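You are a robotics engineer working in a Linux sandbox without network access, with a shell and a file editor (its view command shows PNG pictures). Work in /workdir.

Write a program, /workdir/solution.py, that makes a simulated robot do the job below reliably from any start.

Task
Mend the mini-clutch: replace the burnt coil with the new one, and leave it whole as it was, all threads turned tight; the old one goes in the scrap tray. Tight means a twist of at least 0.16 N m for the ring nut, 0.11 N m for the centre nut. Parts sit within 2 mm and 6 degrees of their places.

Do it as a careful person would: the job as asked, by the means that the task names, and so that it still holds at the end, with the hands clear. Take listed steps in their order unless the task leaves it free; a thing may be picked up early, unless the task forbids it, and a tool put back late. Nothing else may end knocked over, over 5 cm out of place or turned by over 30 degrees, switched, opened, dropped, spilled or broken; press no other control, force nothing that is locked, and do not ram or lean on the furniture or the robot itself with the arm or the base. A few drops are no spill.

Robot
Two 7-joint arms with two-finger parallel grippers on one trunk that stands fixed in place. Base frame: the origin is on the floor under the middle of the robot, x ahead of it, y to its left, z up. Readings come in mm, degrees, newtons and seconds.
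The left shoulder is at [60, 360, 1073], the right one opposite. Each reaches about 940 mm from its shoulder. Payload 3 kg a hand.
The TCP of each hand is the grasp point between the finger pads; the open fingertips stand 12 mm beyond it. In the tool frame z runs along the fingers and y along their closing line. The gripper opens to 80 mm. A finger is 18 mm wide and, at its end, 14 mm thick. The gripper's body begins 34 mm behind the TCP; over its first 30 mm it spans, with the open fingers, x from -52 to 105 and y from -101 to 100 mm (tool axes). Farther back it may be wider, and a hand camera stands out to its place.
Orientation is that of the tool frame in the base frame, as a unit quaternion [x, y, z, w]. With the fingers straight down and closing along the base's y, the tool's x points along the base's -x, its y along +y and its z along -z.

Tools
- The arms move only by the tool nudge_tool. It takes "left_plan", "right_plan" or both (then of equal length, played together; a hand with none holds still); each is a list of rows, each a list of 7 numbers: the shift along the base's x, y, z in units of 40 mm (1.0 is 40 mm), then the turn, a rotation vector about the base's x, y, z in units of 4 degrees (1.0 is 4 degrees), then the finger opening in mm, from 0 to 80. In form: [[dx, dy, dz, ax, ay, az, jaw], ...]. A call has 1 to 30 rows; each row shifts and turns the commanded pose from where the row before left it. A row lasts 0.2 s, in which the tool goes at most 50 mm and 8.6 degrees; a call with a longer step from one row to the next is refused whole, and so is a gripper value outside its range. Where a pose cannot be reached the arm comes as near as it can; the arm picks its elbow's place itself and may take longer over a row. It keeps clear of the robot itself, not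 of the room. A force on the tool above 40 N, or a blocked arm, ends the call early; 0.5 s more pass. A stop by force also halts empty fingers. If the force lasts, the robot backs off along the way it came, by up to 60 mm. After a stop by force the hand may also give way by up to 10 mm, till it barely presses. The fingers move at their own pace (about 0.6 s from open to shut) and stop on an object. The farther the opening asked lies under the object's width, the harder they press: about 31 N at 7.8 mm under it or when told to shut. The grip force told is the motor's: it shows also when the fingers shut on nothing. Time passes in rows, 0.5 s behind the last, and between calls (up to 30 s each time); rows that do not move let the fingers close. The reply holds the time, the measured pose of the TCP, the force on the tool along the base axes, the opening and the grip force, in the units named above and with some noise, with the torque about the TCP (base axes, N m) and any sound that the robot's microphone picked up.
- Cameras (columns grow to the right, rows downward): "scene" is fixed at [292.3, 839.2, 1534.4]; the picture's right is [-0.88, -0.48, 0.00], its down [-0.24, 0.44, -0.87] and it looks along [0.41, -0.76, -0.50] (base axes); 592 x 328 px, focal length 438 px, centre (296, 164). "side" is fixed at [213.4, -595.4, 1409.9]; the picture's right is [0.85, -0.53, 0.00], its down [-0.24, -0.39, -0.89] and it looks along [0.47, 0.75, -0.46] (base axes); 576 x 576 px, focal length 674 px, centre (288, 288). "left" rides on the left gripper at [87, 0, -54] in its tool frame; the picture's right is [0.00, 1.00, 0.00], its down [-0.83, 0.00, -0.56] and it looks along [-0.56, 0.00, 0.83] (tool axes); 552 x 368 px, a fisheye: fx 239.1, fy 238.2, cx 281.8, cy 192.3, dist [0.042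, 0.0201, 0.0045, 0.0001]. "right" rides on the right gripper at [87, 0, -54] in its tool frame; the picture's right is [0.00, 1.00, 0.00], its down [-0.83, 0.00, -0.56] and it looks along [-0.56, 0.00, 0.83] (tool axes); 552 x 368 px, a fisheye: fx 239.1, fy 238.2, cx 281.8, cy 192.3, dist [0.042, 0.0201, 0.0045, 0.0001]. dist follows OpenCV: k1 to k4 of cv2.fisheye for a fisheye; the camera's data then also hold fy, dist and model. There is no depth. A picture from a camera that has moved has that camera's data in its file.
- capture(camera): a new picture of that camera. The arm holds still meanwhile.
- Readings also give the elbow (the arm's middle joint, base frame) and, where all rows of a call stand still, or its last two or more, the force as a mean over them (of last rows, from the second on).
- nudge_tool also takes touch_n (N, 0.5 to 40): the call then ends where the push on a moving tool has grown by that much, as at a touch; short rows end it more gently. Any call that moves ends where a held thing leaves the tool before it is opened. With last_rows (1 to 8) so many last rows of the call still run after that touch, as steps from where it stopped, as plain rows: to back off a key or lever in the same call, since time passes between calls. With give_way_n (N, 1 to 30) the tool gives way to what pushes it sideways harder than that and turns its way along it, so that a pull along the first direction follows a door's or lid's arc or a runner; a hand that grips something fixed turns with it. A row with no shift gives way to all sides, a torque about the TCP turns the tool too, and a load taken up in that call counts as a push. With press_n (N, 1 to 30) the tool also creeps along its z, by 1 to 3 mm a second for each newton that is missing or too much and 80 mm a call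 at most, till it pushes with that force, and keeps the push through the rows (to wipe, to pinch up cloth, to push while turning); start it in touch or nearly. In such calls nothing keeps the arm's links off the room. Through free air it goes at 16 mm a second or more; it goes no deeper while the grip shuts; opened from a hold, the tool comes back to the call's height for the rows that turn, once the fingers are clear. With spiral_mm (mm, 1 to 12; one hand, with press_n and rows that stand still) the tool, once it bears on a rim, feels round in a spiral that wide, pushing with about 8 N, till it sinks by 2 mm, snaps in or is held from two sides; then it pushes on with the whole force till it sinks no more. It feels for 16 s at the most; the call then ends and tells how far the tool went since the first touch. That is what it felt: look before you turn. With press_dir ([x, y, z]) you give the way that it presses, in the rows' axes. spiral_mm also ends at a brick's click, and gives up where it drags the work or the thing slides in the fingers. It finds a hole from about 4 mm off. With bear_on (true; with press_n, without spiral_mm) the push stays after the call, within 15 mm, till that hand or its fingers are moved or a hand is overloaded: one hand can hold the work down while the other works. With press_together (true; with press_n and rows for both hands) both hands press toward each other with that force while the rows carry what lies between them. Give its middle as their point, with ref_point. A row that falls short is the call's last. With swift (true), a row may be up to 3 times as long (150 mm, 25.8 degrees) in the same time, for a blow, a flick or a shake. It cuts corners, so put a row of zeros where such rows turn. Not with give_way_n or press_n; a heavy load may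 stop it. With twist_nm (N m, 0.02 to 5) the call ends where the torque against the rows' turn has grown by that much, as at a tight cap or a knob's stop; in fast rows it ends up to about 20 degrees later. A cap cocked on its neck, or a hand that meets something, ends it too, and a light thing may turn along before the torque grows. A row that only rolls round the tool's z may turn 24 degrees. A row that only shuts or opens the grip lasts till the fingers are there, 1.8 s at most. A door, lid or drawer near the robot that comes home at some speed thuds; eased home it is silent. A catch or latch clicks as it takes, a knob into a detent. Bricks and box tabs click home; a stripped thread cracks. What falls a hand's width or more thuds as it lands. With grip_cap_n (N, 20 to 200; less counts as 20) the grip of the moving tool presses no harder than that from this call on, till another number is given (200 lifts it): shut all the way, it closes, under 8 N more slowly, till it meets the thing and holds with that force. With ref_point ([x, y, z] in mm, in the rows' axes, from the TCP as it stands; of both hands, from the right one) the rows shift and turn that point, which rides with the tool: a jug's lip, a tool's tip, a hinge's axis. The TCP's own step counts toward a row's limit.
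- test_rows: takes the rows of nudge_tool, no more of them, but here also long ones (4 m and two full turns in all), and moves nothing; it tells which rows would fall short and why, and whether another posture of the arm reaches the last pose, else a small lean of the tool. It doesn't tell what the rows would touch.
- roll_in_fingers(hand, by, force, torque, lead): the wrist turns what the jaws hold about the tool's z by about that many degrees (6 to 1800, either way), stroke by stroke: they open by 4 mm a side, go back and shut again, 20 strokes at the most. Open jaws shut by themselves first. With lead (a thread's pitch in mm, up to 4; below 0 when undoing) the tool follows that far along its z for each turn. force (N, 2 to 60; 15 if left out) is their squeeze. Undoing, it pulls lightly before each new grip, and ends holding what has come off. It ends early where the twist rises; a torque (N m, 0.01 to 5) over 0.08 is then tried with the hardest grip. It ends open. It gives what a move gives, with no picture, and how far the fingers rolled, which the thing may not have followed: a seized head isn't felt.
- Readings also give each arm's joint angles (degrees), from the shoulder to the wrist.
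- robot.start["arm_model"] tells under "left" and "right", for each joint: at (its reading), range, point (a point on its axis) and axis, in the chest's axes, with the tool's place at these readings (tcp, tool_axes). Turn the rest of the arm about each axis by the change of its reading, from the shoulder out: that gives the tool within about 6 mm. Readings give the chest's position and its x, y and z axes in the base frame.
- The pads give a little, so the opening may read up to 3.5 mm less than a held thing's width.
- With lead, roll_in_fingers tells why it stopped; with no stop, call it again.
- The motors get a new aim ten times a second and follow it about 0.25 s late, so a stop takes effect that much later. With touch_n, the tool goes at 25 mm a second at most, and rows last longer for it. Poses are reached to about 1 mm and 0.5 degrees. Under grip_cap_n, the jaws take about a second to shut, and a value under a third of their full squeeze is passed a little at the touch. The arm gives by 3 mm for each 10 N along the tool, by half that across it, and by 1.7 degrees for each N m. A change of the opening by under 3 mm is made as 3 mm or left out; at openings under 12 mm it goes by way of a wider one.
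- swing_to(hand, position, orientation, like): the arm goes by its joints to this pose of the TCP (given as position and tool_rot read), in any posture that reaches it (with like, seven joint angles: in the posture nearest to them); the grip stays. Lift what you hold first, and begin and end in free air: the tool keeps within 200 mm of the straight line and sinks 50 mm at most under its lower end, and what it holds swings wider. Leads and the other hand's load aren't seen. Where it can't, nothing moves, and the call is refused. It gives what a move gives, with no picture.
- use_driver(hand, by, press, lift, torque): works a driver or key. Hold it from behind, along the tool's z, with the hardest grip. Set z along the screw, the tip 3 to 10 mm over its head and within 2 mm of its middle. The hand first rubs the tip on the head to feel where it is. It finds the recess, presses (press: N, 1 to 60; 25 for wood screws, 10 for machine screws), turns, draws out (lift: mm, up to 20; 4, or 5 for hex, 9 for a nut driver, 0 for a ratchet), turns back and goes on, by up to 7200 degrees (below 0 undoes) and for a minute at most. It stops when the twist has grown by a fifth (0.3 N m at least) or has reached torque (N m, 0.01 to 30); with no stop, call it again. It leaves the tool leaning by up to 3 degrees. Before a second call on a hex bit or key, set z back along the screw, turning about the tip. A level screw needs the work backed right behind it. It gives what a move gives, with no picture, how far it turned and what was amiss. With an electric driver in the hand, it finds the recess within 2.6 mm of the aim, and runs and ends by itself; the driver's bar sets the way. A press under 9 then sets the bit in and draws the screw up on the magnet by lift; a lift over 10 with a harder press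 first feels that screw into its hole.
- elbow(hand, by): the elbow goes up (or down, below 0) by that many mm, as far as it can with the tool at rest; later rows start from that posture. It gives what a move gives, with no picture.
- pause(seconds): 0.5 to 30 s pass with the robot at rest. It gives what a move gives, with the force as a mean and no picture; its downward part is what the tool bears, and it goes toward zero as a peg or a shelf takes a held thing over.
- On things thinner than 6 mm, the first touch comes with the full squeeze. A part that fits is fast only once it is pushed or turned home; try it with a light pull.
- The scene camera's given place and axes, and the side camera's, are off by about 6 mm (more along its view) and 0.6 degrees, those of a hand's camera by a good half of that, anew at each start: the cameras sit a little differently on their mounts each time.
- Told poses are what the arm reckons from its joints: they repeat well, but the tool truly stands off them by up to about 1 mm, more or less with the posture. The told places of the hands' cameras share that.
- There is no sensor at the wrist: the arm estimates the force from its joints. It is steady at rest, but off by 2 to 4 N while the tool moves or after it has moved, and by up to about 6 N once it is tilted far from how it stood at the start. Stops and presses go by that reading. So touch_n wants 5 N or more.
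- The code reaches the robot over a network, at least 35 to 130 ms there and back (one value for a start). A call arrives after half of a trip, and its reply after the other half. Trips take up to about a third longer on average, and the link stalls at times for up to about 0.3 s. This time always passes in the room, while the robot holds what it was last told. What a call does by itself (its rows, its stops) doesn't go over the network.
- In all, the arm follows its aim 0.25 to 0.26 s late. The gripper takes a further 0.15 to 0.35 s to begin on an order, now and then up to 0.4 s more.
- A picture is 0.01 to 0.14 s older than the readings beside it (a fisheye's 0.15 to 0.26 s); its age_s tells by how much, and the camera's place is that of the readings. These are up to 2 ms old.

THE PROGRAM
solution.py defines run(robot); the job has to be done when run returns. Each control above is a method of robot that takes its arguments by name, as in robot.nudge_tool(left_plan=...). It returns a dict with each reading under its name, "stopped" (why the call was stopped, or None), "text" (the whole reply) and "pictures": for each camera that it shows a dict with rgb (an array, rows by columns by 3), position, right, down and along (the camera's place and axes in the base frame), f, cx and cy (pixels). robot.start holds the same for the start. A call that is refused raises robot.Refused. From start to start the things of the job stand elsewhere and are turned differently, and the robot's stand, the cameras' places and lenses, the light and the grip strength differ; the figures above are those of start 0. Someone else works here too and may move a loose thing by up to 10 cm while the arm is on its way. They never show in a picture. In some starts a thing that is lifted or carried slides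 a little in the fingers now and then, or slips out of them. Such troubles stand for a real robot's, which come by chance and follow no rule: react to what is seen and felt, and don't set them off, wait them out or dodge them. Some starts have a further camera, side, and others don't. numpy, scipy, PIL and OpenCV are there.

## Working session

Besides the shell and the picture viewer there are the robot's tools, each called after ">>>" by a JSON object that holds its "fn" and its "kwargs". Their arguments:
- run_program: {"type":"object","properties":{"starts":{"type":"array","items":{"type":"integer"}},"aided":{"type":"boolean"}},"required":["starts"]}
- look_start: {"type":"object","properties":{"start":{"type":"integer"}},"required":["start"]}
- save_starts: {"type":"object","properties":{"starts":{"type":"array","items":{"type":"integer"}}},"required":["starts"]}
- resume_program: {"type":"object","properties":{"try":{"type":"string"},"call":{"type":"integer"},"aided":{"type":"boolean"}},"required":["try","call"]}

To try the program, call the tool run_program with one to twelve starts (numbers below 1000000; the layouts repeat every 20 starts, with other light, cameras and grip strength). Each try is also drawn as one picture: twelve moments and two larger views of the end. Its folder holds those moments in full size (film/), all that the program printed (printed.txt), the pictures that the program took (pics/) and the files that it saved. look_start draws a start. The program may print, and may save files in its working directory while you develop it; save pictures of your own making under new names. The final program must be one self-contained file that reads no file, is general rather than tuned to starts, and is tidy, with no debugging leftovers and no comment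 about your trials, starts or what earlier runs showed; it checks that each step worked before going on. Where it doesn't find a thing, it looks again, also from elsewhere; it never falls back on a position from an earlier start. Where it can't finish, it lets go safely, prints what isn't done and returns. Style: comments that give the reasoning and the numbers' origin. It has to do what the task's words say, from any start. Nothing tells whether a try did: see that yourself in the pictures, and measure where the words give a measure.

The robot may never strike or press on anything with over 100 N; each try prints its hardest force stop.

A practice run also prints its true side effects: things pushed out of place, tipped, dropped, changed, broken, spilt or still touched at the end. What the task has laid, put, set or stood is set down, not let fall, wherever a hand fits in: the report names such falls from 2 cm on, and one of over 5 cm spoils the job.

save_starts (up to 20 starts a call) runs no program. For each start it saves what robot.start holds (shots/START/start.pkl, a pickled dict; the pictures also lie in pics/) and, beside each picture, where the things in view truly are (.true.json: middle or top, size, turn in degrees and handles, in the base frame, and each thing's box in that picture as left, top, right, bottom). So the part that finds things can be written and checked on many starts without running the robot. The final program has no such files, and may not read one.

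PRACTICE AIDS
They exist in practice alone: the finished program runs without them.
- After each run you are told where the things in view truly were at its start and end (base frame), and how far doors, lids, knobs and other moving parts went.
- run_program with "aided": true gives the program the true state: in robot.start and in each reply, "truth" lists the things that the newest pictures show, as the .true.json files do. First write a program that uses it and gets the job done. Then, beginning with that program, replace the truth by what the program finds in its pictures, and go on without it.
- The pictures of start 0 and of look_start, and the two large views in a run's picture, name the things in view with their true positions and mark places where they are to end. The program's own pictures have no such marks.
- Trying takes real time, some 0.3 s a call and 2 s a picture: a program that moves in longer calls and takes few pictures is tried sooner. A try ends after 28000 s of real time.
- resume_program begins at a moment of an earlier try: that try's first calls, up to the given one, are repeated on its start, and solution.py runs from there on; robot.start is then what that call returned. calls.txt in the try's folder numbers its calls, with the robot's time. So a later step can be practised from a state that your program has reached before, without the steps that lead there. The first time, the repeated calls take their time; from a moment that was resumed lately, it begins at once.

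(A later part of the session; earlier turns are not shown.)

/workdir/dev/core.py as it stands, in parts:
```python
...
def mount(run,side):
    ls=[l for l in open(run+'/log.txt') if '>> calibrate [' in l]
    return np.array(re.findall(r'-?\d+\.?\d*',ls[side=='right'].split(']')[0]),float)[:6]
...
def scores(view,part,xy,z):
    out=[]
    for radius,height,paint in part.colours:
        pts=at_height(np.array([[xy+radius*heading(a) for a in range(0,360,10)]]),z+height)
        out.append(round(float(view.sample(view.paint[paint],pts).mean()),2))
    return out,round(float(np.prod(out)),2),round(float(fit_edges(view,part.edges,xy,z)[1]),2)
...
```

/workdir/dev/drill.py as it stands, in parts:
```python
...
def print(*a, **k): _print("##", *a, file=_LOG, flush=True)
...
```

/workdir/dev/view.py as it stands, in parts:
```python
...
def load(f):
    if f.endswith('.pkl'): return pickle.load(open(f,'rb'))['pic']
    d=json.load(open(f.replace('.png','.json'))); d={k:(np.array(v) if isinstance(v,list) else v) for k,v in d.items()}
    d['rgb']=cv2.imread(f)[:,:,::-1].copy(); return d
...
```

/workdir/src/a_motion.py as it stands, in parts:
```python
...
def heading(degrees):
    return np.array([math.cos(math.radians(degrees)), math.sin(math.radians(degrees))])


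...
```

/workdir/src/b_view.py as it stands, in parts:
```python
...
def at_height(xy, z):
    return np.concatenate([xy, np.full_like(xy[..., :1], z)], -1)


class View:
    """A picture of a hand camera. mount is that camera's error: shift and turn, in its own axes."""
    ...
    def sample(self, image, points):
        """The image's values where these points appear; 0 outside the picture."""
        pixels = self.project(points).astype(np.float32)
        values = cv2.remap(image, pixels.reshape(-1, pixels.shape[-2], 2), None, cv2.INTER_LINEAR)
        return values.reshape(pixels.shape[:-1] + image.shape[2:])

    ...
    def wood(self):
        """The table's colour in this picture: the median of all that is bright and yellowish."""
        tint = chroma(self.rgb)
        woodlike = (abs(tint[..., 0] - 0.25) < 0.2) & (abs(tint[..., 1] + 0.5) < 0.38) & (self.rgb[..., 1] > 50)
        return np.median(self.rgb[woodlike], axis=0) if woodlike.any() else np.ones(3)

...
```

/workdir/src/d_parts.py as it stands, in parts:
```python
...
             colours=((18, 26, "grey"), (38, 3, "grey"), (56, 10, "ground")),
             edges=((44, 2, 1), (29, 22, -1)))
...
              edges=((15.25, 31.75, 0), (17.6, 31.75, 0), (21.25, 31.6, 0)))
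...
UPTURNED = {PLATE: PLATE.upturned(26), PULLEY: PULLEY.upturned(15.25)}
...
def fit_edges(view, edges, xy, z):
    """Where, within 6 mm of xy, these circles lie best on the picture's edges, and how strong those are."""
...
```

View /workdir/runs/055_start107/film.png

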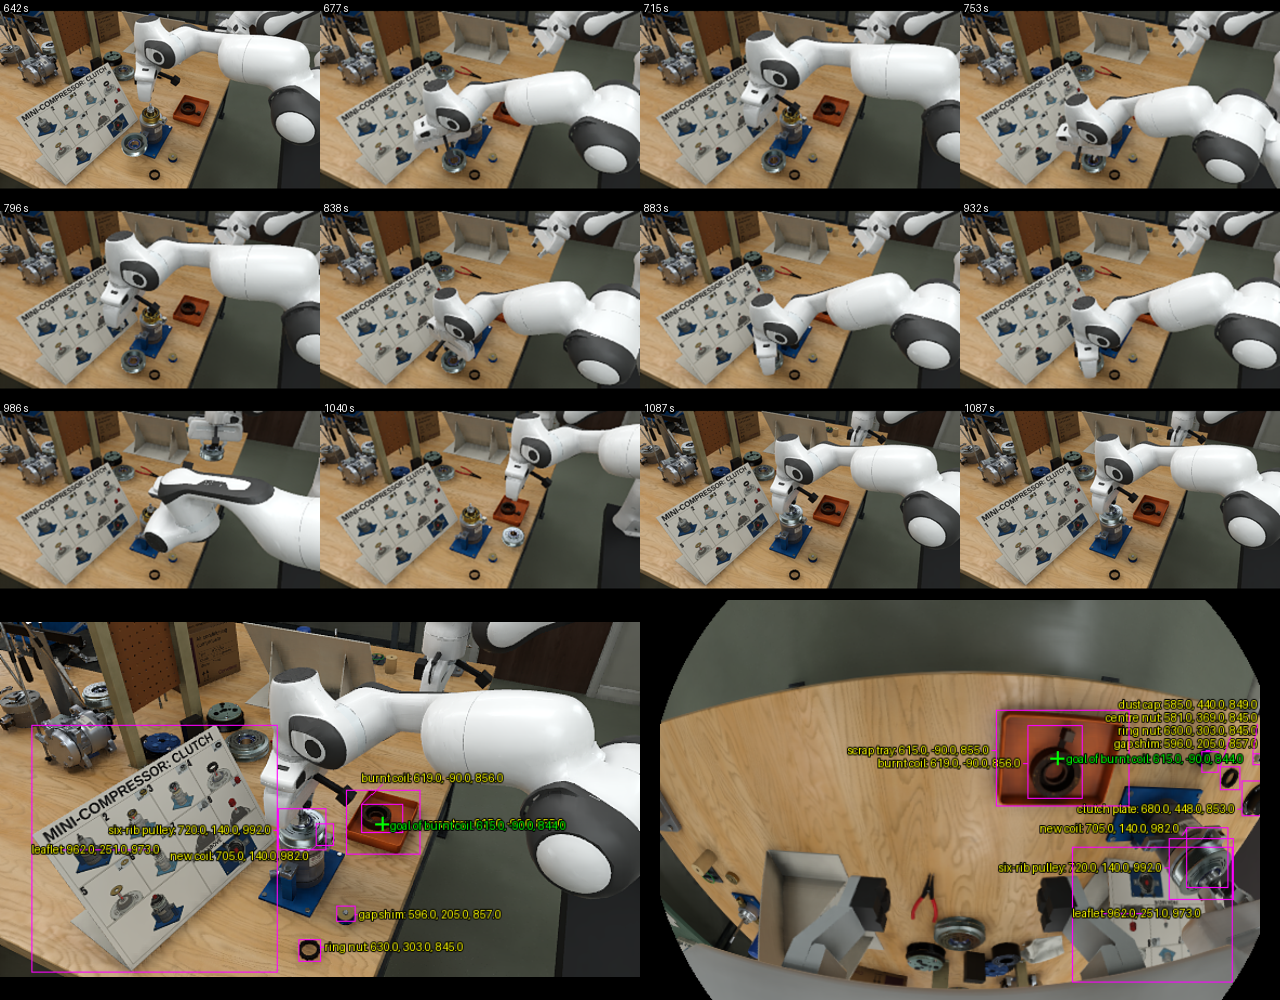

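```bash
cd /workdir && cat > /tmp/v.py <<'EOF'
exec(open('/workdir/dev/core.py').read())
def views(run,pat,name,mrun=None,k=12):
    out=[]
    for f in sorted(glob.glob(f'{run}/c*{pat}*.pkl')):
        d=pickle.load(open(f,'rb')); t=[x for x in d.get('truth',[]) if x['name']==name and x.get('tilt',0)>175]
        if t: out.append((View(d['pic'],mount(mrun or run,'left')),np.array(t[0]['centre'][:2],float)))
    return out[:k]
P=views('runs/055_start107','look_closely_pulley','six-rib pulley','runs/052_start107')
L=views('runs/053_start101','look_closely_clutchplate','clutch plate')+views('runs/053_start0','look_closely_clutchplate','clutch plate')
def prof(vs,h,rs):
    out=np.array([heading(a) for a in range(0,360,6)]); res=[]
    for r in rs:
        s=[]
        for v,xy in vs:
            rim=at_height(xy+r*out,840.+h)[None]; px=at_height(out,0)*np.linalg.norm(v.eye-[*xy,840])/v.focal[0]
            s.append(np.sqrt(np.linalg.norm(v.sample(v.rgb,rim+px)-v.sample(v.rgb,rim-px),axis=-1)/v.wood[1]).mean())
        res.append(np.mean(s))
    print(h,' '.join(f'{r}:{x:.2f}' for r,x in zip(rs,res)))
print(len(P),len(L))
prof(P,33,range(13,51)); prof(L,26,list(range(22,31))+list(range(41,47)))
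for e in (((48,33,0),(15.25,33,0)),((48,33,0),(38,33,0)),((48,33,0),(38,33,0),(15.25,33,0),(21.25,33,0))):
    print(e,[(np.round(fit_edges(v,e,xy+[1,3],840.)[0]-xy,1).tolist(),round(float(fit_edges(v,e,xy+[1,3],840.)[1]),2)) for v,xy in P])
for e in (((44,26,0),(26,26,0)),((44,26,0),)):
    print(e,[(np.round(fit_edges(v,e,xy+[1,3],840.)[0]-xy,1).tolist(),round(float(fit_edges(v,e,xy+[1,3],840.)[1]),2)) for v,xy in L])
print([scores(v,UPTURNED[PLATE],xy,840.)[:2] for v,xy in L]); print([scores(v,UPTURNED[PULLEY],xy,840.)[:2] for v,xy in P])
EOF
python3 /tmp/v.py
```

```text
5 5
33 13:0.37 14:0.35 15:0.36 16:0.38 17:0.38 18:0.36 19:0.35 20:0.36 21:0.38 22:0.37 23:0.37 24:0.36 25:0.35 26:0.33 27:0.31 28:0.31 29:0.31 30:0.30 31:0.29 32:0.28 33:0.27 34:0.28 35:0.27 36:0.31 37:0.58 38:0.61 39:0.36 40:0.20 41:0.17 42:0.18 43:0.17 44:0.17 45:0.18 46:0.24 47:0.42 48:0.63 49:0.53 50:0.37
26 22:0.15 23:0.14 24:0.17 25:0.27 26:0.32 27:0.36 28:0.32 29:0.19 30:0.16 41:0.20 42:0.37 43:0.55 44:0.58 45:0.47 46:0.28
((48, 33, 0), (15.25, 33, 0)) [([0.6, -0.1], 0.55), ([1.1, 6.2], 0.52), ([2.0, 5.9], 0.53), ([0.5, -0.3], 0.54), ([0.2, -0.8], 0.55)]
((48, 33, 0), (38, 33, 0)) [([0.6, -0.2], 0.73), ([-0.5, -1.2], 0.68), ([-0.2, -1.4], 0.71), ([0.5, -0.1], 0.69), ([0.5, -0.6], 0.72)]
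((48, 33, 0), (38, 33, 0), (15.25, 33, 0), (21.25, 33, 0)) [([0.6, -0.2], 0.56), ([-0.3, -1.1], 0.52), ([-0.2, -1.3], 0.54), ([0.5, -0.2], 0.53), ([0.4, -0.6], 0.54)]
((44, 26, 0), (26, 26, 0)) [([1.0, 0.4], 0.6), ([0.7, 1.5], 0.7), ([1.1, 0.9], 0.61), ([-0.7, 0.9], 0.61), ([-0.0, 1.1], 0.54)]
((44, 26, 0),) [([1.0, 0.6], 0.87), ([0.6, 1.3], 0.87), ([1.2, 0.9], 0.78), ([-0.4, 0.6], 0.71), ([0.0, 0.9], 0.7)]
[([0.94, 0.75, 0.59], 0.42), ([0.94, 0.77, 0.64], 0.46), ([0.89, 0.76, 0.67], 0.45), ([0.92, 0.73, 0.67], 0.45), ([0.9, 0.75, 0.67], 0.45)]
[([0.78, 1.0, 0.62], 0.48), ([0.81, 1.0, 0.62], 0.5), ([0.82, 1.0, 0.61], 0.5), ([0.81, 1.0, 0.58], 0.47), ([0.82, 1.0, 0.56], 0.46)]
```

```bash
cd /workdir && ls && wc -l src/*.py && cat build.sh && cat src/a_motion.py
```

```text
__pycache__
build.sh
dev
pics
runs
shots
solution.py
src
src_old1
src_old2
src_old3
src_old4
src_old5
start0
  228 src/a_motion.py
   87 src/b_view.py
   63 src/c_calib.py
  127 src/d_parts.py
  177 src/e_scene.py
  744 src/f_job.py
   88 src/z_dev.py
 1514 total
#!/bin/bash
# build.sh dev|final
cd /workdir
if [ "$1" = final ]; then cat src/[a-f]_*.py > solution.py; else cat src/[a-f]_*.py src/z_dev.py $2 > solution.py; fi
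python3 -m py_compile solution.py && wc -l solution.py
"""Replace the burnt coil of a small compressor clutch.

The left hand takes the stack apart (dust cap, centre nut, clutch plate, gap shim, ring nut, pulley) and
parks the parts. The right hand carries the burnt coil to the scrap tray and fits the new one. The left hand
then builds the stack up again and tightens both nuts.

The fits leave about a millimetre, which is less than the cameras' mounts are off. So each hand camera is first
calibrated on the table's grain, the shaft is found by touch, and each parked part is looked at once where it
was let go, which shows what error is left. Lengths are in mm, angles in degrees, forces in N.
"""
import contextlib
import functools
import itertools
import math
from dataclasses import dataclass, replace

import cv2
import numpy as np
from scipy.ndimage import gaussian_filter1d, maximum_filter
from scipy.optimize import least_squares
from scipy.spatial.transform import Rotation

DOWN = Rotation.from_quat([0, 1, 0, 0])   # fingers straight down, closing along the base's y
TIP = 12.3                                # fingertips beyond the TCP
GIVE = 0.7                                # what the arm yields along the fingers, for each newton
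HARDEST = 200                             # the grip cap that lifts the cap
SHAFT = 202                               # top of the shaft above the table
TRAVEL = 262                              # TCP above the table: the deepest load (38) clears the shaft by 22
UNDONE, DONE_UP = 85, -215                # a screwing stroke: five flats of a nut, within the last joint's range


class Trouble(Exception):
    """A step did not work."""


class Missed(Trouble):
    """A pick or a placing did not work, or the part slipped; it may be tried again."""


# ---------------------------------------------------------------- the arms

def attitude(yaw, lean=0.0):
    """Tool orientation: fingers down, turned by yaw, then leaned so that the camera side rises."""
    return Rotation.from_euler("ZY", [yaw, lean], degrees=True) * DOWN


def heading(degrees):
    return np.array([math.cos(math.radians(degrees)), math.sin(math.radians(degrees))])


def turned(xy, degrees):
    return xy[0] * heading(degrees) + xy[1] * heading(degrees + 90)


class Hand:
    """One arm. to() queues rows and run() plays them; the aim is x, y, z, yaw, lean."""

    def __init__(self, robot, side):
        self.robot, self.side = robot, side
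        self.sign = 1 if side == "left" else -1
        self.rows, self.jaw = [], 80.0
        self.mount = np.zeros(6)   # the camera's error, see View
        self.axis = None           # the compressor's shaft as this arm reckons it,
        self.high = 0.0            # and how much too high it feels things there
        self.held = None           # the loose part in the jaws,
        self.ahead = 0.0           # how far its axis is from the TCP along heading(yaw),
        self.home_yaw = 0.0        # and the yaw at which it is turned as it was on the shaft
        self.note(robot.start)
        self.sync(turn=True)

    def note(self, reply):
        self.reply = reply
        self.pos = np.array(reply[self.side + "_position"], float)
        self.rot = Rotation.from_quat(reply[self.side + "_tool_rot"])
        self.width = reply[self.side + "_grip_width"]
        self.twist = reply[self.side + "_wrist_torque"][2]
        self.joints = reply[self.side + "_joint angles"]
        yaw, self.lean, _ = (self.rot * DOWN.inv()).as_euler("ZYX", degrees=True)
        middle = -65 * self.sign   # middle of the last joint's range, as a yaw
        self.yaw = (yaw - middle + 180) % 360 - 180 + middle

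    def sync(self, turn=False):
        """Count the next rows from where the tool is, not from where it was sent."""
        if turn:
            self.aim, self.aim_rot = np.array([*self.pos, self.yaw, self.lean]), self.rot
        self.aim[:3] = self.pos
        return self

    def to(self, xy=None, z=None, yaw=None, lean=None, jaw=None, step=35.0, turn=20.0):
        goal = self.aim.copy()
        for where, value in ((slice(0, 2), xy), (2, z), (3, yaw), (4, lean)):
            if value is not None:
                goal[where] = value
        if jaw is not None:
            self.jaw = float(min(jaw, 80))
        if (self.aim_rot * attitude(*self.aim[3:]).inv()).magnitude() > 1e-3:
            self._row(self.aim)
        start, way = self.aim, goal - self.aim
        if max(abs(start[4]), abs(goal[4])) > 1.5 or np.linalg.norm(way[:3]) > 1.6:
            turn = min(turn, 8.0)   # only a pure roll may exceed 8.6 degrees a row
        # Downward no faster than 20 mm a row, so that the force stop would catch a bump in good time.
        count = math.ceil(max(1, np.linalg.norm(way[:3]) / step, -way[2] / 20, np.hypot(*way[3:]) / turn))
        for k in range(1, count + 1):
            self._row(start + way * k / count)
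        return self

    def _row(self, aim):
        rot = attitude(*aim[3:])
        turn = (rot * self.aim_rot.inv()).as_rotvec(degrees=True)
        self.rows.append([*map(float, (aim[:3] - self.aim[:3]) / 40), *map(float, turn / 4), self.jaw])
        self.aim, self.aim_rot = aim, rot

    def by(self, dz, **how):
        return self.to(z=self.aim[2] + dz, **how)

    def wait(self, rows=1, jaw=None):
        if jaw is not None:
            self.jaw = float(min(jaw, 80))
        self.rows += [[0.0] * 6 + [self.jaw]] * rows
        return self

    def run(self, **options):
        """Play the queued rows. Returns False if a touch or a force ended them early."""
        rows, self.rows, stopped = self.rows, [], None
        while rows and not stopped:
            self.note(self.robot.nudge_tool(**{self.side + "_plan": rows[:30]}, **options))
            rows, stopped = rows[30:], self.reply["stopped"]
        if stopped:
            self.sync(turn=True)
        if self.held and (self.width < self.held.width - 4 or "left the tool" in (stopped or "")):
            part, self.held = self.held, None
            raise Missed(f"the {part.name} slipped out of the fingers")
        return not stopped

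    def swing(self, position, rot, like):
        """Go by the joints to a pose, in the posture nearest to these joint angles."""
        self.note(self.robot.swing_to(hand=self.side, position=[*map(float, position)],
                                      orientation=rot.as_quat().tolist(), like=[*map(float, like)]))
        self.sync(turn=True)

    def thrust(self, far, step=15, **options):
        """Move along the fingers, whichever way they point."""
        count = math.ceil(abs(far) / step)
        self.rows += [[*map(float, self.rot.apply([0, 0, far / count / 40])), 0.0, 0.0, 0.0, self.jaw]] * count
        self.run(**options)
        self.sync(turn=True)

    def go(self):
        """Play the queued rows as a move through free air."""
        if not self.run():
            raise Missed(f"the {self.side} arm was stopped on its way")

    def stray(self):
        """How far the tool is off its aim, a degree counting as a mm. The robot goes on from where it got to."""
        off = max(np.linalg.norm(self.pos - self.aim[:3]), math.degrees((self.rot * self.aim_rot.inv()).magnitude()))
        if off > 2.5:
            self.sync(turn=True)
        return off

    def arrive(self):
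        """As go(), before a descent that is only safe at the very place."""
        goal = self.aim.copy()
        self.go()
        if self.stray() > 2.5:   # a pose on the way may have been out of reach
            self.to(goal[:2], *goal[2:]).go()
        if self.stray() > 7:
            raise Missed(f"the {self.side} arm falls short of its aim")

    def settle(self, xy, z, yaw, lean=0.0):
        """Come down to a pose in short steps until one of them lands well: each adds up to 0.5 mm of error."""
        for above in (3.0, 1.5, 0.0, 0.5, 0.0):
            self.to(xy, z + above, yaw, lean, step=15).wait().go()
            off = np.linalg.norm(self.sync().pos[:2] - xy)
            if above < 2 and off < 0.3:
                break
        if off > 2 or abs(self.yaw - yaw) > 3:
            raise Missed(f"the {self.side} arm does not reach {np.round(xy)}")

    def feel_down(self, xy, z, push, step=3.0):
        """Sink toward z. Returns True if something bore before that.

        The force estimate wanders by up to 4 N, so a touch only counts once a second try gets no deeper."""
        yaw, lean = self.aim[3:]
        for _ in range(8):
            before = self.pos[2]
            if self.to(xy, z, yaw, lean, step=step).run(touch_n=push):
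                return self.pos[2] > z + 1.6
            if before - self.pos[2] < 0.5:
                break
        return self.pos[2] > z + 1

    def press(self, force):
        """Bear down with this force on what lies just under the tool, then lift off. Returns the height reached."""
        self.wait(14).run(press_n=force)
        reached = self.pos[2]
        if not self.sync().by(GIVE * force + 12, step=5).run():   # nothing is above the fingers, so try once more
            self.by(12, step=7).go()
        self.sync()
        return reached

    def shut(self, squeeze):
        self.wait(jaw=0).run(grip_cap_n=squeeze)

    def look(self):
        """A picture at rest; the extra row outlasts the arm's lag and the picture's age."""
        self.wait().go()
        self.stray()
        return View(self.robot.capture(camera=self.side)["pictures"][self.side], self.mount)

    def hides(self, view, point):
        """Whether a finger, some 25 pixels in radius, is in the line of sight to this point."""
        fingers = [[0, side * (self.width / 2 + 7), z] for side in (-1, 1) for z in (-25, -10, 5)]
        return np.linalg.norm(view.project(self.pos + self.rot.apply(fingers)) - view.project(point), axis=1).min() < 25


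def tip_depth(lean):
    """How far the fingertips reach below the TCP; they are 18 mm wide, less their rounded corners."""
    return TIP * math.cos(math.radians(lean)) + 8 * abs(math.sin(math.radians(lean)))


def hand_points(opening):
    """Points that fill the hand, in the tool frame: fingers, their links, body, its lug, camera and wrist."""
    jaw = min(opening, 80) / 2
    boxes = [(-9, 9, jaw, jaw + 14, -15, 12), (-9, 9, jaw, jaw + 26, -34, -15), (-17, 17, 0, 102, -105, -34),
             (-52, -17, 0, 16, -80, -46), (69, 110, 0, 25, -85, -50), (-44, 44, 0, 44, -200, -112)]
    half = [point for box in boxes for point in itertools.product(
        *(np.linspace(low, high, 2 + int((high - low) / 12)) for low, high in zip(box[::2], box[1::2])))]
    return np.concatenate([half, np.array(half) * [1, -1, 1]])
```

```bash
cd /workdir && cat src/b_view.py src/c_calib.py src/d_parts.py
```

```text
# ---------------------------------------------------------------- the cameras

def chroma(rgb):
    """Red and blue against green, as logarithms: these hardly change in a shadow."""
    level = np.log(rgb.astype(np.float32) + 6)
    return np.stack([level[..., 0] - level[..., 1], level[..., 2] - level[..., 1]], -1)


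def grid(middle, half, step, z):
    """Points of a level square, indexed [along x, along y]."""
    line = np.arange(-half, half + step / 2, step)
    x, y = np.meshgrid(middle[0] + line, middle[1] + line, indexing="ij")
    return np.stack([x, y, np.full_like(x, z)], -1)


def at_height(xy, z):
    return np.concatenate([xy, np.full_like(xy[..., :1], z)], -1)


class View:
    """A picture of a hand camera. mount is that camera's error: shift and turn, in its own axes."""

    def __init__(self, picture, mount):
        self.rgb = picture["rgb"].astype(np.float32)
        self.focal = np.array([picture["f"], picture["fy"]], float)
        self.middle = np.array([picture["cx"], picture["cy"]], float)
        self.bend = [*picture["dist"][::-1], 1.0]
        self.told_eye = np.array(picture["position"], float)
        self.told_axes = np.array([picture["right"], picture["down"], picture["along"]], float).T
        self.remount(mount)

    def remount(self, mount):
        self.eye = self.told_eye + self.told_axes @ mount[:3]
        self.axes = self.told_axes @ Rotation.from_rotvec(mount[3:6], degrees=True).as_matrix()

    def project(self, points):
        local = (points - self.eye) @ self.axes
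        off = np.hypot(local[..., :1], local[..., 1:2]) + 1e-9
        angle = np.arctan2(off, local[..., 2:])
        return self.middle + self.focal * local[..., :2] / off * angle * np.polyval(self.bend, angle ** 2)

    def ray(self, pixels):
        flat = (pixels - self.middle) / self.focal
        angle = bent = np.linalg.norm(flat, axis=-1, keepdims=True) + 1e-9
        for _ in range(12):
            angle = bent / np.polyval(self.bend, angle ** 2)
        return np.concatenate([flat / bent * np.sin(angle), np.cos(angle)], -1) @ self.axes.T

    def on_plane(self, pixels, z):
        ray = self.ray(pixels)
        return self.eye + ray * (z - self.eye[2]) / ray[..., 2:]

    def sample(self, image, points):
        """The image's values where these points appear; 0 outside the picture."""
        pixels = self.project(points).astype(np.float32)
        values = cv2.remap(image, pixels.reshape(-1, pixels.shape[-2], 2), None, cv2.INTER_LINEAR)
        return values.reshape(pixels.shape[:-1] + image.shape[2:])

    def wood(self):
        """The table's colour in this picture: the median of all that is bright and yellowish."""
        tint = chroma(self.rgb)
        woodlike = (abs(tint[..., 0] - 0.25) < 0.2) & (abs(tint[..., 1] + 0.5) < 0.38) & (self.rgb[..., 1] > 50)
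        return np.median(self.rgb[woodlike], axis=0) if woodlike.any() else np.ones(3)

    def paint(self):
        """Masks of the paints, judged against the wood so that light and colour cast drop out.

        Against wood, steel and black read (-0.2, 0.33), the cap (0.8, 0.3), blue paint (-1, 0.8), the tray
        (0.5, -0.3) and brass (-0.1, -0.05); the limits lie halfway. Black and steel share one mask, since glare
        turns black white."""
        rgb = cv2.GaussianBlur(self.rgb, (0, 0), 0.6)
        red, blue = np.moveaxis(chroma(rgb) - chroma(self.wood), -1, 0)
        light = rgb[..., 1] / self.wood[1]
        wood = (np.hypot(red, blue) < 0.22) & (light > 0.45)
        orange = (red > 0.27) & (blue < 0)
        grey = (np.hypot(red + 0.2, blue - 0.35) < 0.3) & ~wood
        brass = (red + 0.6 * blue < -0.05) & (blue < 0.3)   # sheen on the wood can read so too
        painted = (red < 0) & (blue > 0.55)
        ground = wood | orange | painted & ~grey
        masks = {"wood": wood, "orange": orange, "blue": painted, "ground": ground, "thing": ~ground,
                 "grey": grey, "white": grey & (light > 0.65), "warm": blue < 0.2, "brass": brass, "not brass": ~brass,
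                 "red": (red > 0.5) & (blue > 0)}
        return {name: mask.astype(np.float32) for name, mask in masks.items()}


def grain(view, points):
    """The table's grain at these points (1 mm apart), and where bare wood shows."""
    rgb = view.sample(view.rgb, points)
    usual = np.median(rgb.reshape(-1, 3), axis=0)
    wood = (np.linalg.norm(chroma(rgb) - chroma(usual), axis=-1) < 0.3) & (rgb[..., 1] > 0.55 * usual[1])
    wood = cv2.erode(wood.astype(np.uint8), np.ones((13, 13), np.uint8)) > 0
    level = np.log(rgb.sum(-1) + 30)
    # Lines of the grain are 2 to 6 mm wide; gloss and shadows are much wider, noise is finer.
    return cv2.GaussianBlur(level, (0, 0), 1.0) - cv2.GaussianBlur(level, (0, 0), 3.5), wood


def match_grain(views, spot, table, reach):
    """Patches of grain seen in two views: (view, pixel, other view, pixel, weight matrix)."""
    points, half = grid(spot, 120, 1.0, table), 24
    maps = [grain(view, points) for view in views]
    middles = range(half + reach, len(points) - half - reach, 30)
    found = []
    for (a, (map_a, wood_a)), (b, (map_b, wood_b)) in itertools.combinations(zip(views, maps), 2):
        for i, j in itertools.product(middles, middles):
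            patch = np.s_[i - half:i + half + 1, j - half:j + half + 1]
            if not (wood_a[patch].all() and wood_b[patch].all()):
                continue
            wide = half + reach
            score = cv2.matchTemplate(map_b[i - wide:i + wide + 1, j - wide:j + wide + 1], map_a[patch],
                                      cv2.TM_CCOEFF_NORMED)
            u, v = np.unravel_index(score.argmax(), score.shape)
            if score[u, v] < 0.6 or not (0 < u < 2 * reach and 0 < v < 2 * reach):
                continue
            s = score[u - 1:u + 2, v - 1:v + 2].astype(float)
            mixed = (s[2, 2] + s[0, 0] - s[0, 2] - s[2, 0]) / 4
            sharp = -np.array([[s[2, 1] + s[0, 1] - 2 * s[1, 1], mixed], [mixed, s[1, 2] + s[1, 0] - 2 * s[1, 1]]])
            if np.linalg.eigvalsh(sharp)[0] < 0.004:
                continue
            shift = [u - reach, v - reach] + np.linalg.solve(sharp, [s[2, 1] - s[0, 1], s[1, 2] - s[1, 0]]) / 2
            # Straight grain says nothing along its own run: weigh by the peak's sharpness.
            found.append((views.index(a), a.project(points[i, j]), views.index(b),
                          b.project(points[i, j] + [*shift, 0]), np.linalg.cholesky(sharp / np.trace(sharp)).T))
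    return found


def calibrate(views, spot, table):
    """The mount error and table height at which all views show the grain in the same place."""
    unknown = np.array([0.0] * 6 + [table])
    for reach in (16, 5, 3):
        found = match_grain(views, spot, unknown[6], reach)
        if len(found) < 20:
            return None
        first, first_pixels, second, second_pixels, weights = map(np.array, zip(*found))

        def misfit(guess):
            apart = np.zeros((len(found), 3))
            for k, view in enumerate(views):
                view.remount(guess)
                apart[first == k] += view.on_plane(first_pixels[first == k], guess[6])
                apart[second == k] -= view.on_plane(second_pixels[second == k], guess[6])
            # The stated spread of the mount (3 mm, 0.35 degrees) steadies what the views leave open.
            return np.concatenate([np.einsum("nij,nj->ni", weights, apart[:, :2]).ravel(),
                                   0.3 * guess[:6] / [3, 3, 3, 0.35, 0.35, 0.35]])

        unknown = least_squares(misfit, unknown, loss="soft_l1", f_scale=0.3).x
    return unknown if np.median(np.abs(misfit(unknown))) < 0.5 else None


# ---------------------------------------------------------------- the parts, and finding them

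@dataclass(frozen=True)
class Part:
    """Sizes are read off the parts, in calibrated pictures and with the jaws."""
    name: str
    seat: float         # underside above the table when fitted
    height: float
    radius: float
    width: float        # what the jaws read when they hold it
    grip: float         # TCP above its underside then: the tips stay 2 to 3 mm off whatever lies below
    colours: tuple      # rings (radius, height, paint) by which it is recognised
    edges: tuple        # circles (radius, height, half that shows: 1 near, -1 far, 0 both)
    park: tuple = ()    # where it is put aside, from the shaft: first off goes farthest, so none passes over another
    rest: float = 0     # underside above the table there
    yaw: float = 0      # of the hand there: near the one it has on the shaft
    touch: float = 0    # opening at which the fingertips land on its top
    pitch: float = 0    # of its thread, which has six turns
    squeeze: float = HARDEST
    lean: float = 0     # the coils sit so deep that the shaft has to pass beside the gripper's body
    aside: float = 0    # from its axis to the TCP along the jaws' closing line, where it is pinched by its wall
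    perch: tuple = ()   # how it is gripped if it has fallen on the stack, beside the shaft: out, up, tilt
    plug: str = ""      # paint of a coil's plug
    # The least likeness and edge strength. Parts score 0.55 and more, the border of anything large 0.25 and 0.3.
    least: tuple = (0.35, 0.45)

    @property
    def ahead(self):
        """From its axis to the TCP, along heading(yaw): leaning fingers take it with their ends."""
        return TIP * math.sin(math.radians(self.lean))

    @property
    def offset(self):
        return self.ahead, self.aside

    def upturned(self, hollow):
        """The part upside down: a bowl, taken with one finger (18 wide) in a hollow of this radius."""
        wall = self.radius - math.sqrt(hollow ** 2 - 9 ** 2)
        return replace(self, width=wall, grip=self.height - 3, aside=self.radius - wall / 2,
                       edges=((self.radius, self.height, 0), (hollow, self.height, 0)))


CAP = Part("dust cap", 187, 18, 12.5, 24.2, 14.5, park=(-135, 300), touch=4, perch=(23, 200, 0),
           colours=((6, 17, "red"), (8, 2, "red"), (25, 9, "ground")),
           edges=((12.5, 0.25, 1), (12.2, 15, -1)))
NUT = Part("centre nut", 186, 10, 8.5, 12.5, 16, park=(-140, 230), yaw=60, pitch=1.25, squeeze=30, perch=(18, 199, 0),
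           least=(0.45, 0.5),   # corners of other grey things pass for so small a part more easily
           colours=((4.5, 9, "grey"), (16, 5, "ground")),
           edges=((3.75, 8.8, 0), (7.7, 1, 1), (6.7, 10, -1)))
PLATE = Part("clutch plate", 160, 26, 44, 57.8, 24, park=(-42, 308), touch=42, perch=(22, 195, 23),
             colours=((18, 26, "grey"), (38, 3, "grey"), (56, 10, "ground")),
             edges=((44, 2, 1), (29, 22, -1)))
SHIM = Part("gap shim", 180, 2, 17.5, 34, 10.3, rest=16, touch=14, squeeze=20,   # it is put aside on a peg
            colours=((11, 1.5, "brass"), (2, 5, "grey"), (32, -12, "ground")),
            edges=((17.5, 1, 0), (17.75, -15.5, 1)))
FALLEN = replace(SHIM, rest=0, grip=TIP - 1, touch=0,   # the shim flat on the table: the tips have to bear on the wood
                 park=(-88, 165), least=(0.5, 0.33),    # brass on wood has faint edges
                 colours=((11, 2, "brass"), (2, 0, "ground"), (25, 0, "not brass")),
                 edges=((17.5, 2, 0), (5.7, 1, 0)))
RING = Part("ring nut", 168, 9, 21, 41, 14.8, park=(-88, 165), yaw=60, touch=33, pitch=1.5,
            colours=((17.5, 5, "thing"), (7, 4, "ground"), (29, 4, "ground")),
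            edges=((20.6, 0.5, 1), (20.6, 8.7, -1), (14.4, 8, 1), (14.4, 0.25, -1)))
PULLEY = Part("pulley", 135, 33, 48, 50.8, 38, park=(10, 195), touch=36, perch=(41, 189, 45),
              colours=((24, 32, "thing"), (42, 24, "thing"), (62, 12, "ground")),
              edges=((15.25, 31.75, 0), (17.6, 31.75, 0), (21.25, 31.6, 0)))
BURNT = Part("burnt coil", 130, 24, 36.5, 72.5, 20.2, park=(-100, -400), yaw=200, touch=54, lean=32, plug="thing",
             least=(0.45, 0.33),   # black on the tray's orange has faint edges
             colours=((31.5, 24, "thing"), (21, 12, "thing"), (47, 12, "ground")),
             edges=((36.5, 24, 0),))
COIL = Part("new coil", 130, 24, 36.5, 72.5, 20.2, park=(40, -220), yaw=200, touch=54, lean=32, plug="white",
            colours=((31.5, 24, "thing"), (20, 14, "warm"), (47, 12, "ground")),
            edges=((27.5, 24, 0), (35, 24, 0), (15.25, 16, 0)))
PEG = Part("shim's peg", 0, 21, 18, 18.9, 18.5,
           colours=((14, 3, "blue"), (30, 4, "wood")),
           edges=((17.75, 0.5, 1), (9, 16, 0)))
UPTURNED = {PLATE: PLATE.upturned(26), PULLEY: PULLEY.upturned(15.25)}
STACK = (CAP, NUT, PLATE, SHIM, RING, PULLEY)   # from the top down
KEYED = (PLATE, COIL)                           # these show how they are turned; the others are round
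NOSE = ((13.75, 178, 0), (36.25, 153.25, 0))    # circles round the shaft once the pulley is off
BASE = (60, 95)                                 # half the sides of the base plate, which is 8 thick
CAP_MIDDLE = 193                                # middle of the red patch that the fitted cap makes
# The compressor as upright cylinders (x, y, radius, height): body, plug bracket, two ears, two ports, four bolts.
BODY = ((0, 0, 50, 205), (-58, 0, 22, 152), (0, 64, 19, 90), (0, -64, 19, 90), (55, 25, 14, 45), (55, -25, 14, 45),
        *((x, y, 7, 13) for x in (-50, 50) for y in (-86, 86)))


def forms(part):
    """How a part can lie when it is off the shaft."""
    return (SHIM, FALLEN) if part is SHIM else (part, UPTURNED[part]) if part in UPTURNED else (part,)


def fit_edges(view, edges, xy, z):
    """Where, within 6 mm of xy, these circles lie best on the picture's edges, and how strong those are."""
    toward = math.degrees(math.atan2(*(view.eye[:2] - xy)[::-1]))
    outward = np.array([heading(toward + angle) for angle in range(0, 360, 6)])
    shown = [outward[outward @ outward[0] * half >= -0.01] for _, _, half in edges]
    rim = np.concatenate([at_height(radius * out, z + height) for out, (radius, height, _) in zip(shown, edges)])
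    pixel = at_height(np.concatenate(shown), 0) * np.linalg.norm(view.eye - [*xy, z]) / view.focal[0]
    for reach, step in ((6, 0.75), (1, 0.1)):
        places = grid(xy, reach, step, 0).reshape(-1, 1, 3)
        change = view.sample(view.rgb, places + rim + pixel) - view.sample(view.rgb, places + rim - pixel)
        strength = np.sqrt(np.linalg.norm(change, axis=-1) / view.wood[1]).mean(-1)   # the root tames glints
        xy = places[strength.argmax(), 0, :2]
    return xy, strength.max()


def find_part(view, part, around, reach, z, possible=lambda xy: True):
    """Axis of the part, lying at height z within reach of a place, and where that is possible."""
    step, likeness = 2.0, 1.0
    for radius, height, paint in part.colours:
        rim = math.ceil(radius / step) + 1
        cells = np.arange(-rim, rim + 1) * step
        ring = np.clip(1 - abs(np.hypot(cells[:, None], cells) - radius) / step, 0, 1)
        flat = view.sample(view.paint[paint], grid(around, reach + rim * step, step, z + height))
        likeness = likeness * cv2.filter2D(flat, -1, ring / ring.sum())[rim:-rim, rim:-rim]
    likeness = cv2.GaussianBlur(likeness, (0, 0), 1.0)
    places = grid(around, reach, step, z)[..., :2]
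    likely = (likeness == maximum_filter(likeness, 9)) & (likeness > part.least[0])
    candidates = [(fit, place) for fit, place in zip(likeness[likely], places[likely]) if possible(place)]
    best, most = None, 0.0
    for fit, place in sorted(candidates, key=lambda pair: -pair[0])[:8]:
        xy, strength = fit_edges(view, part.edges, place, z)
        if strength > part.least[1] and fit * strength > most:
            best, most = xy, fit * strength
    return best
```

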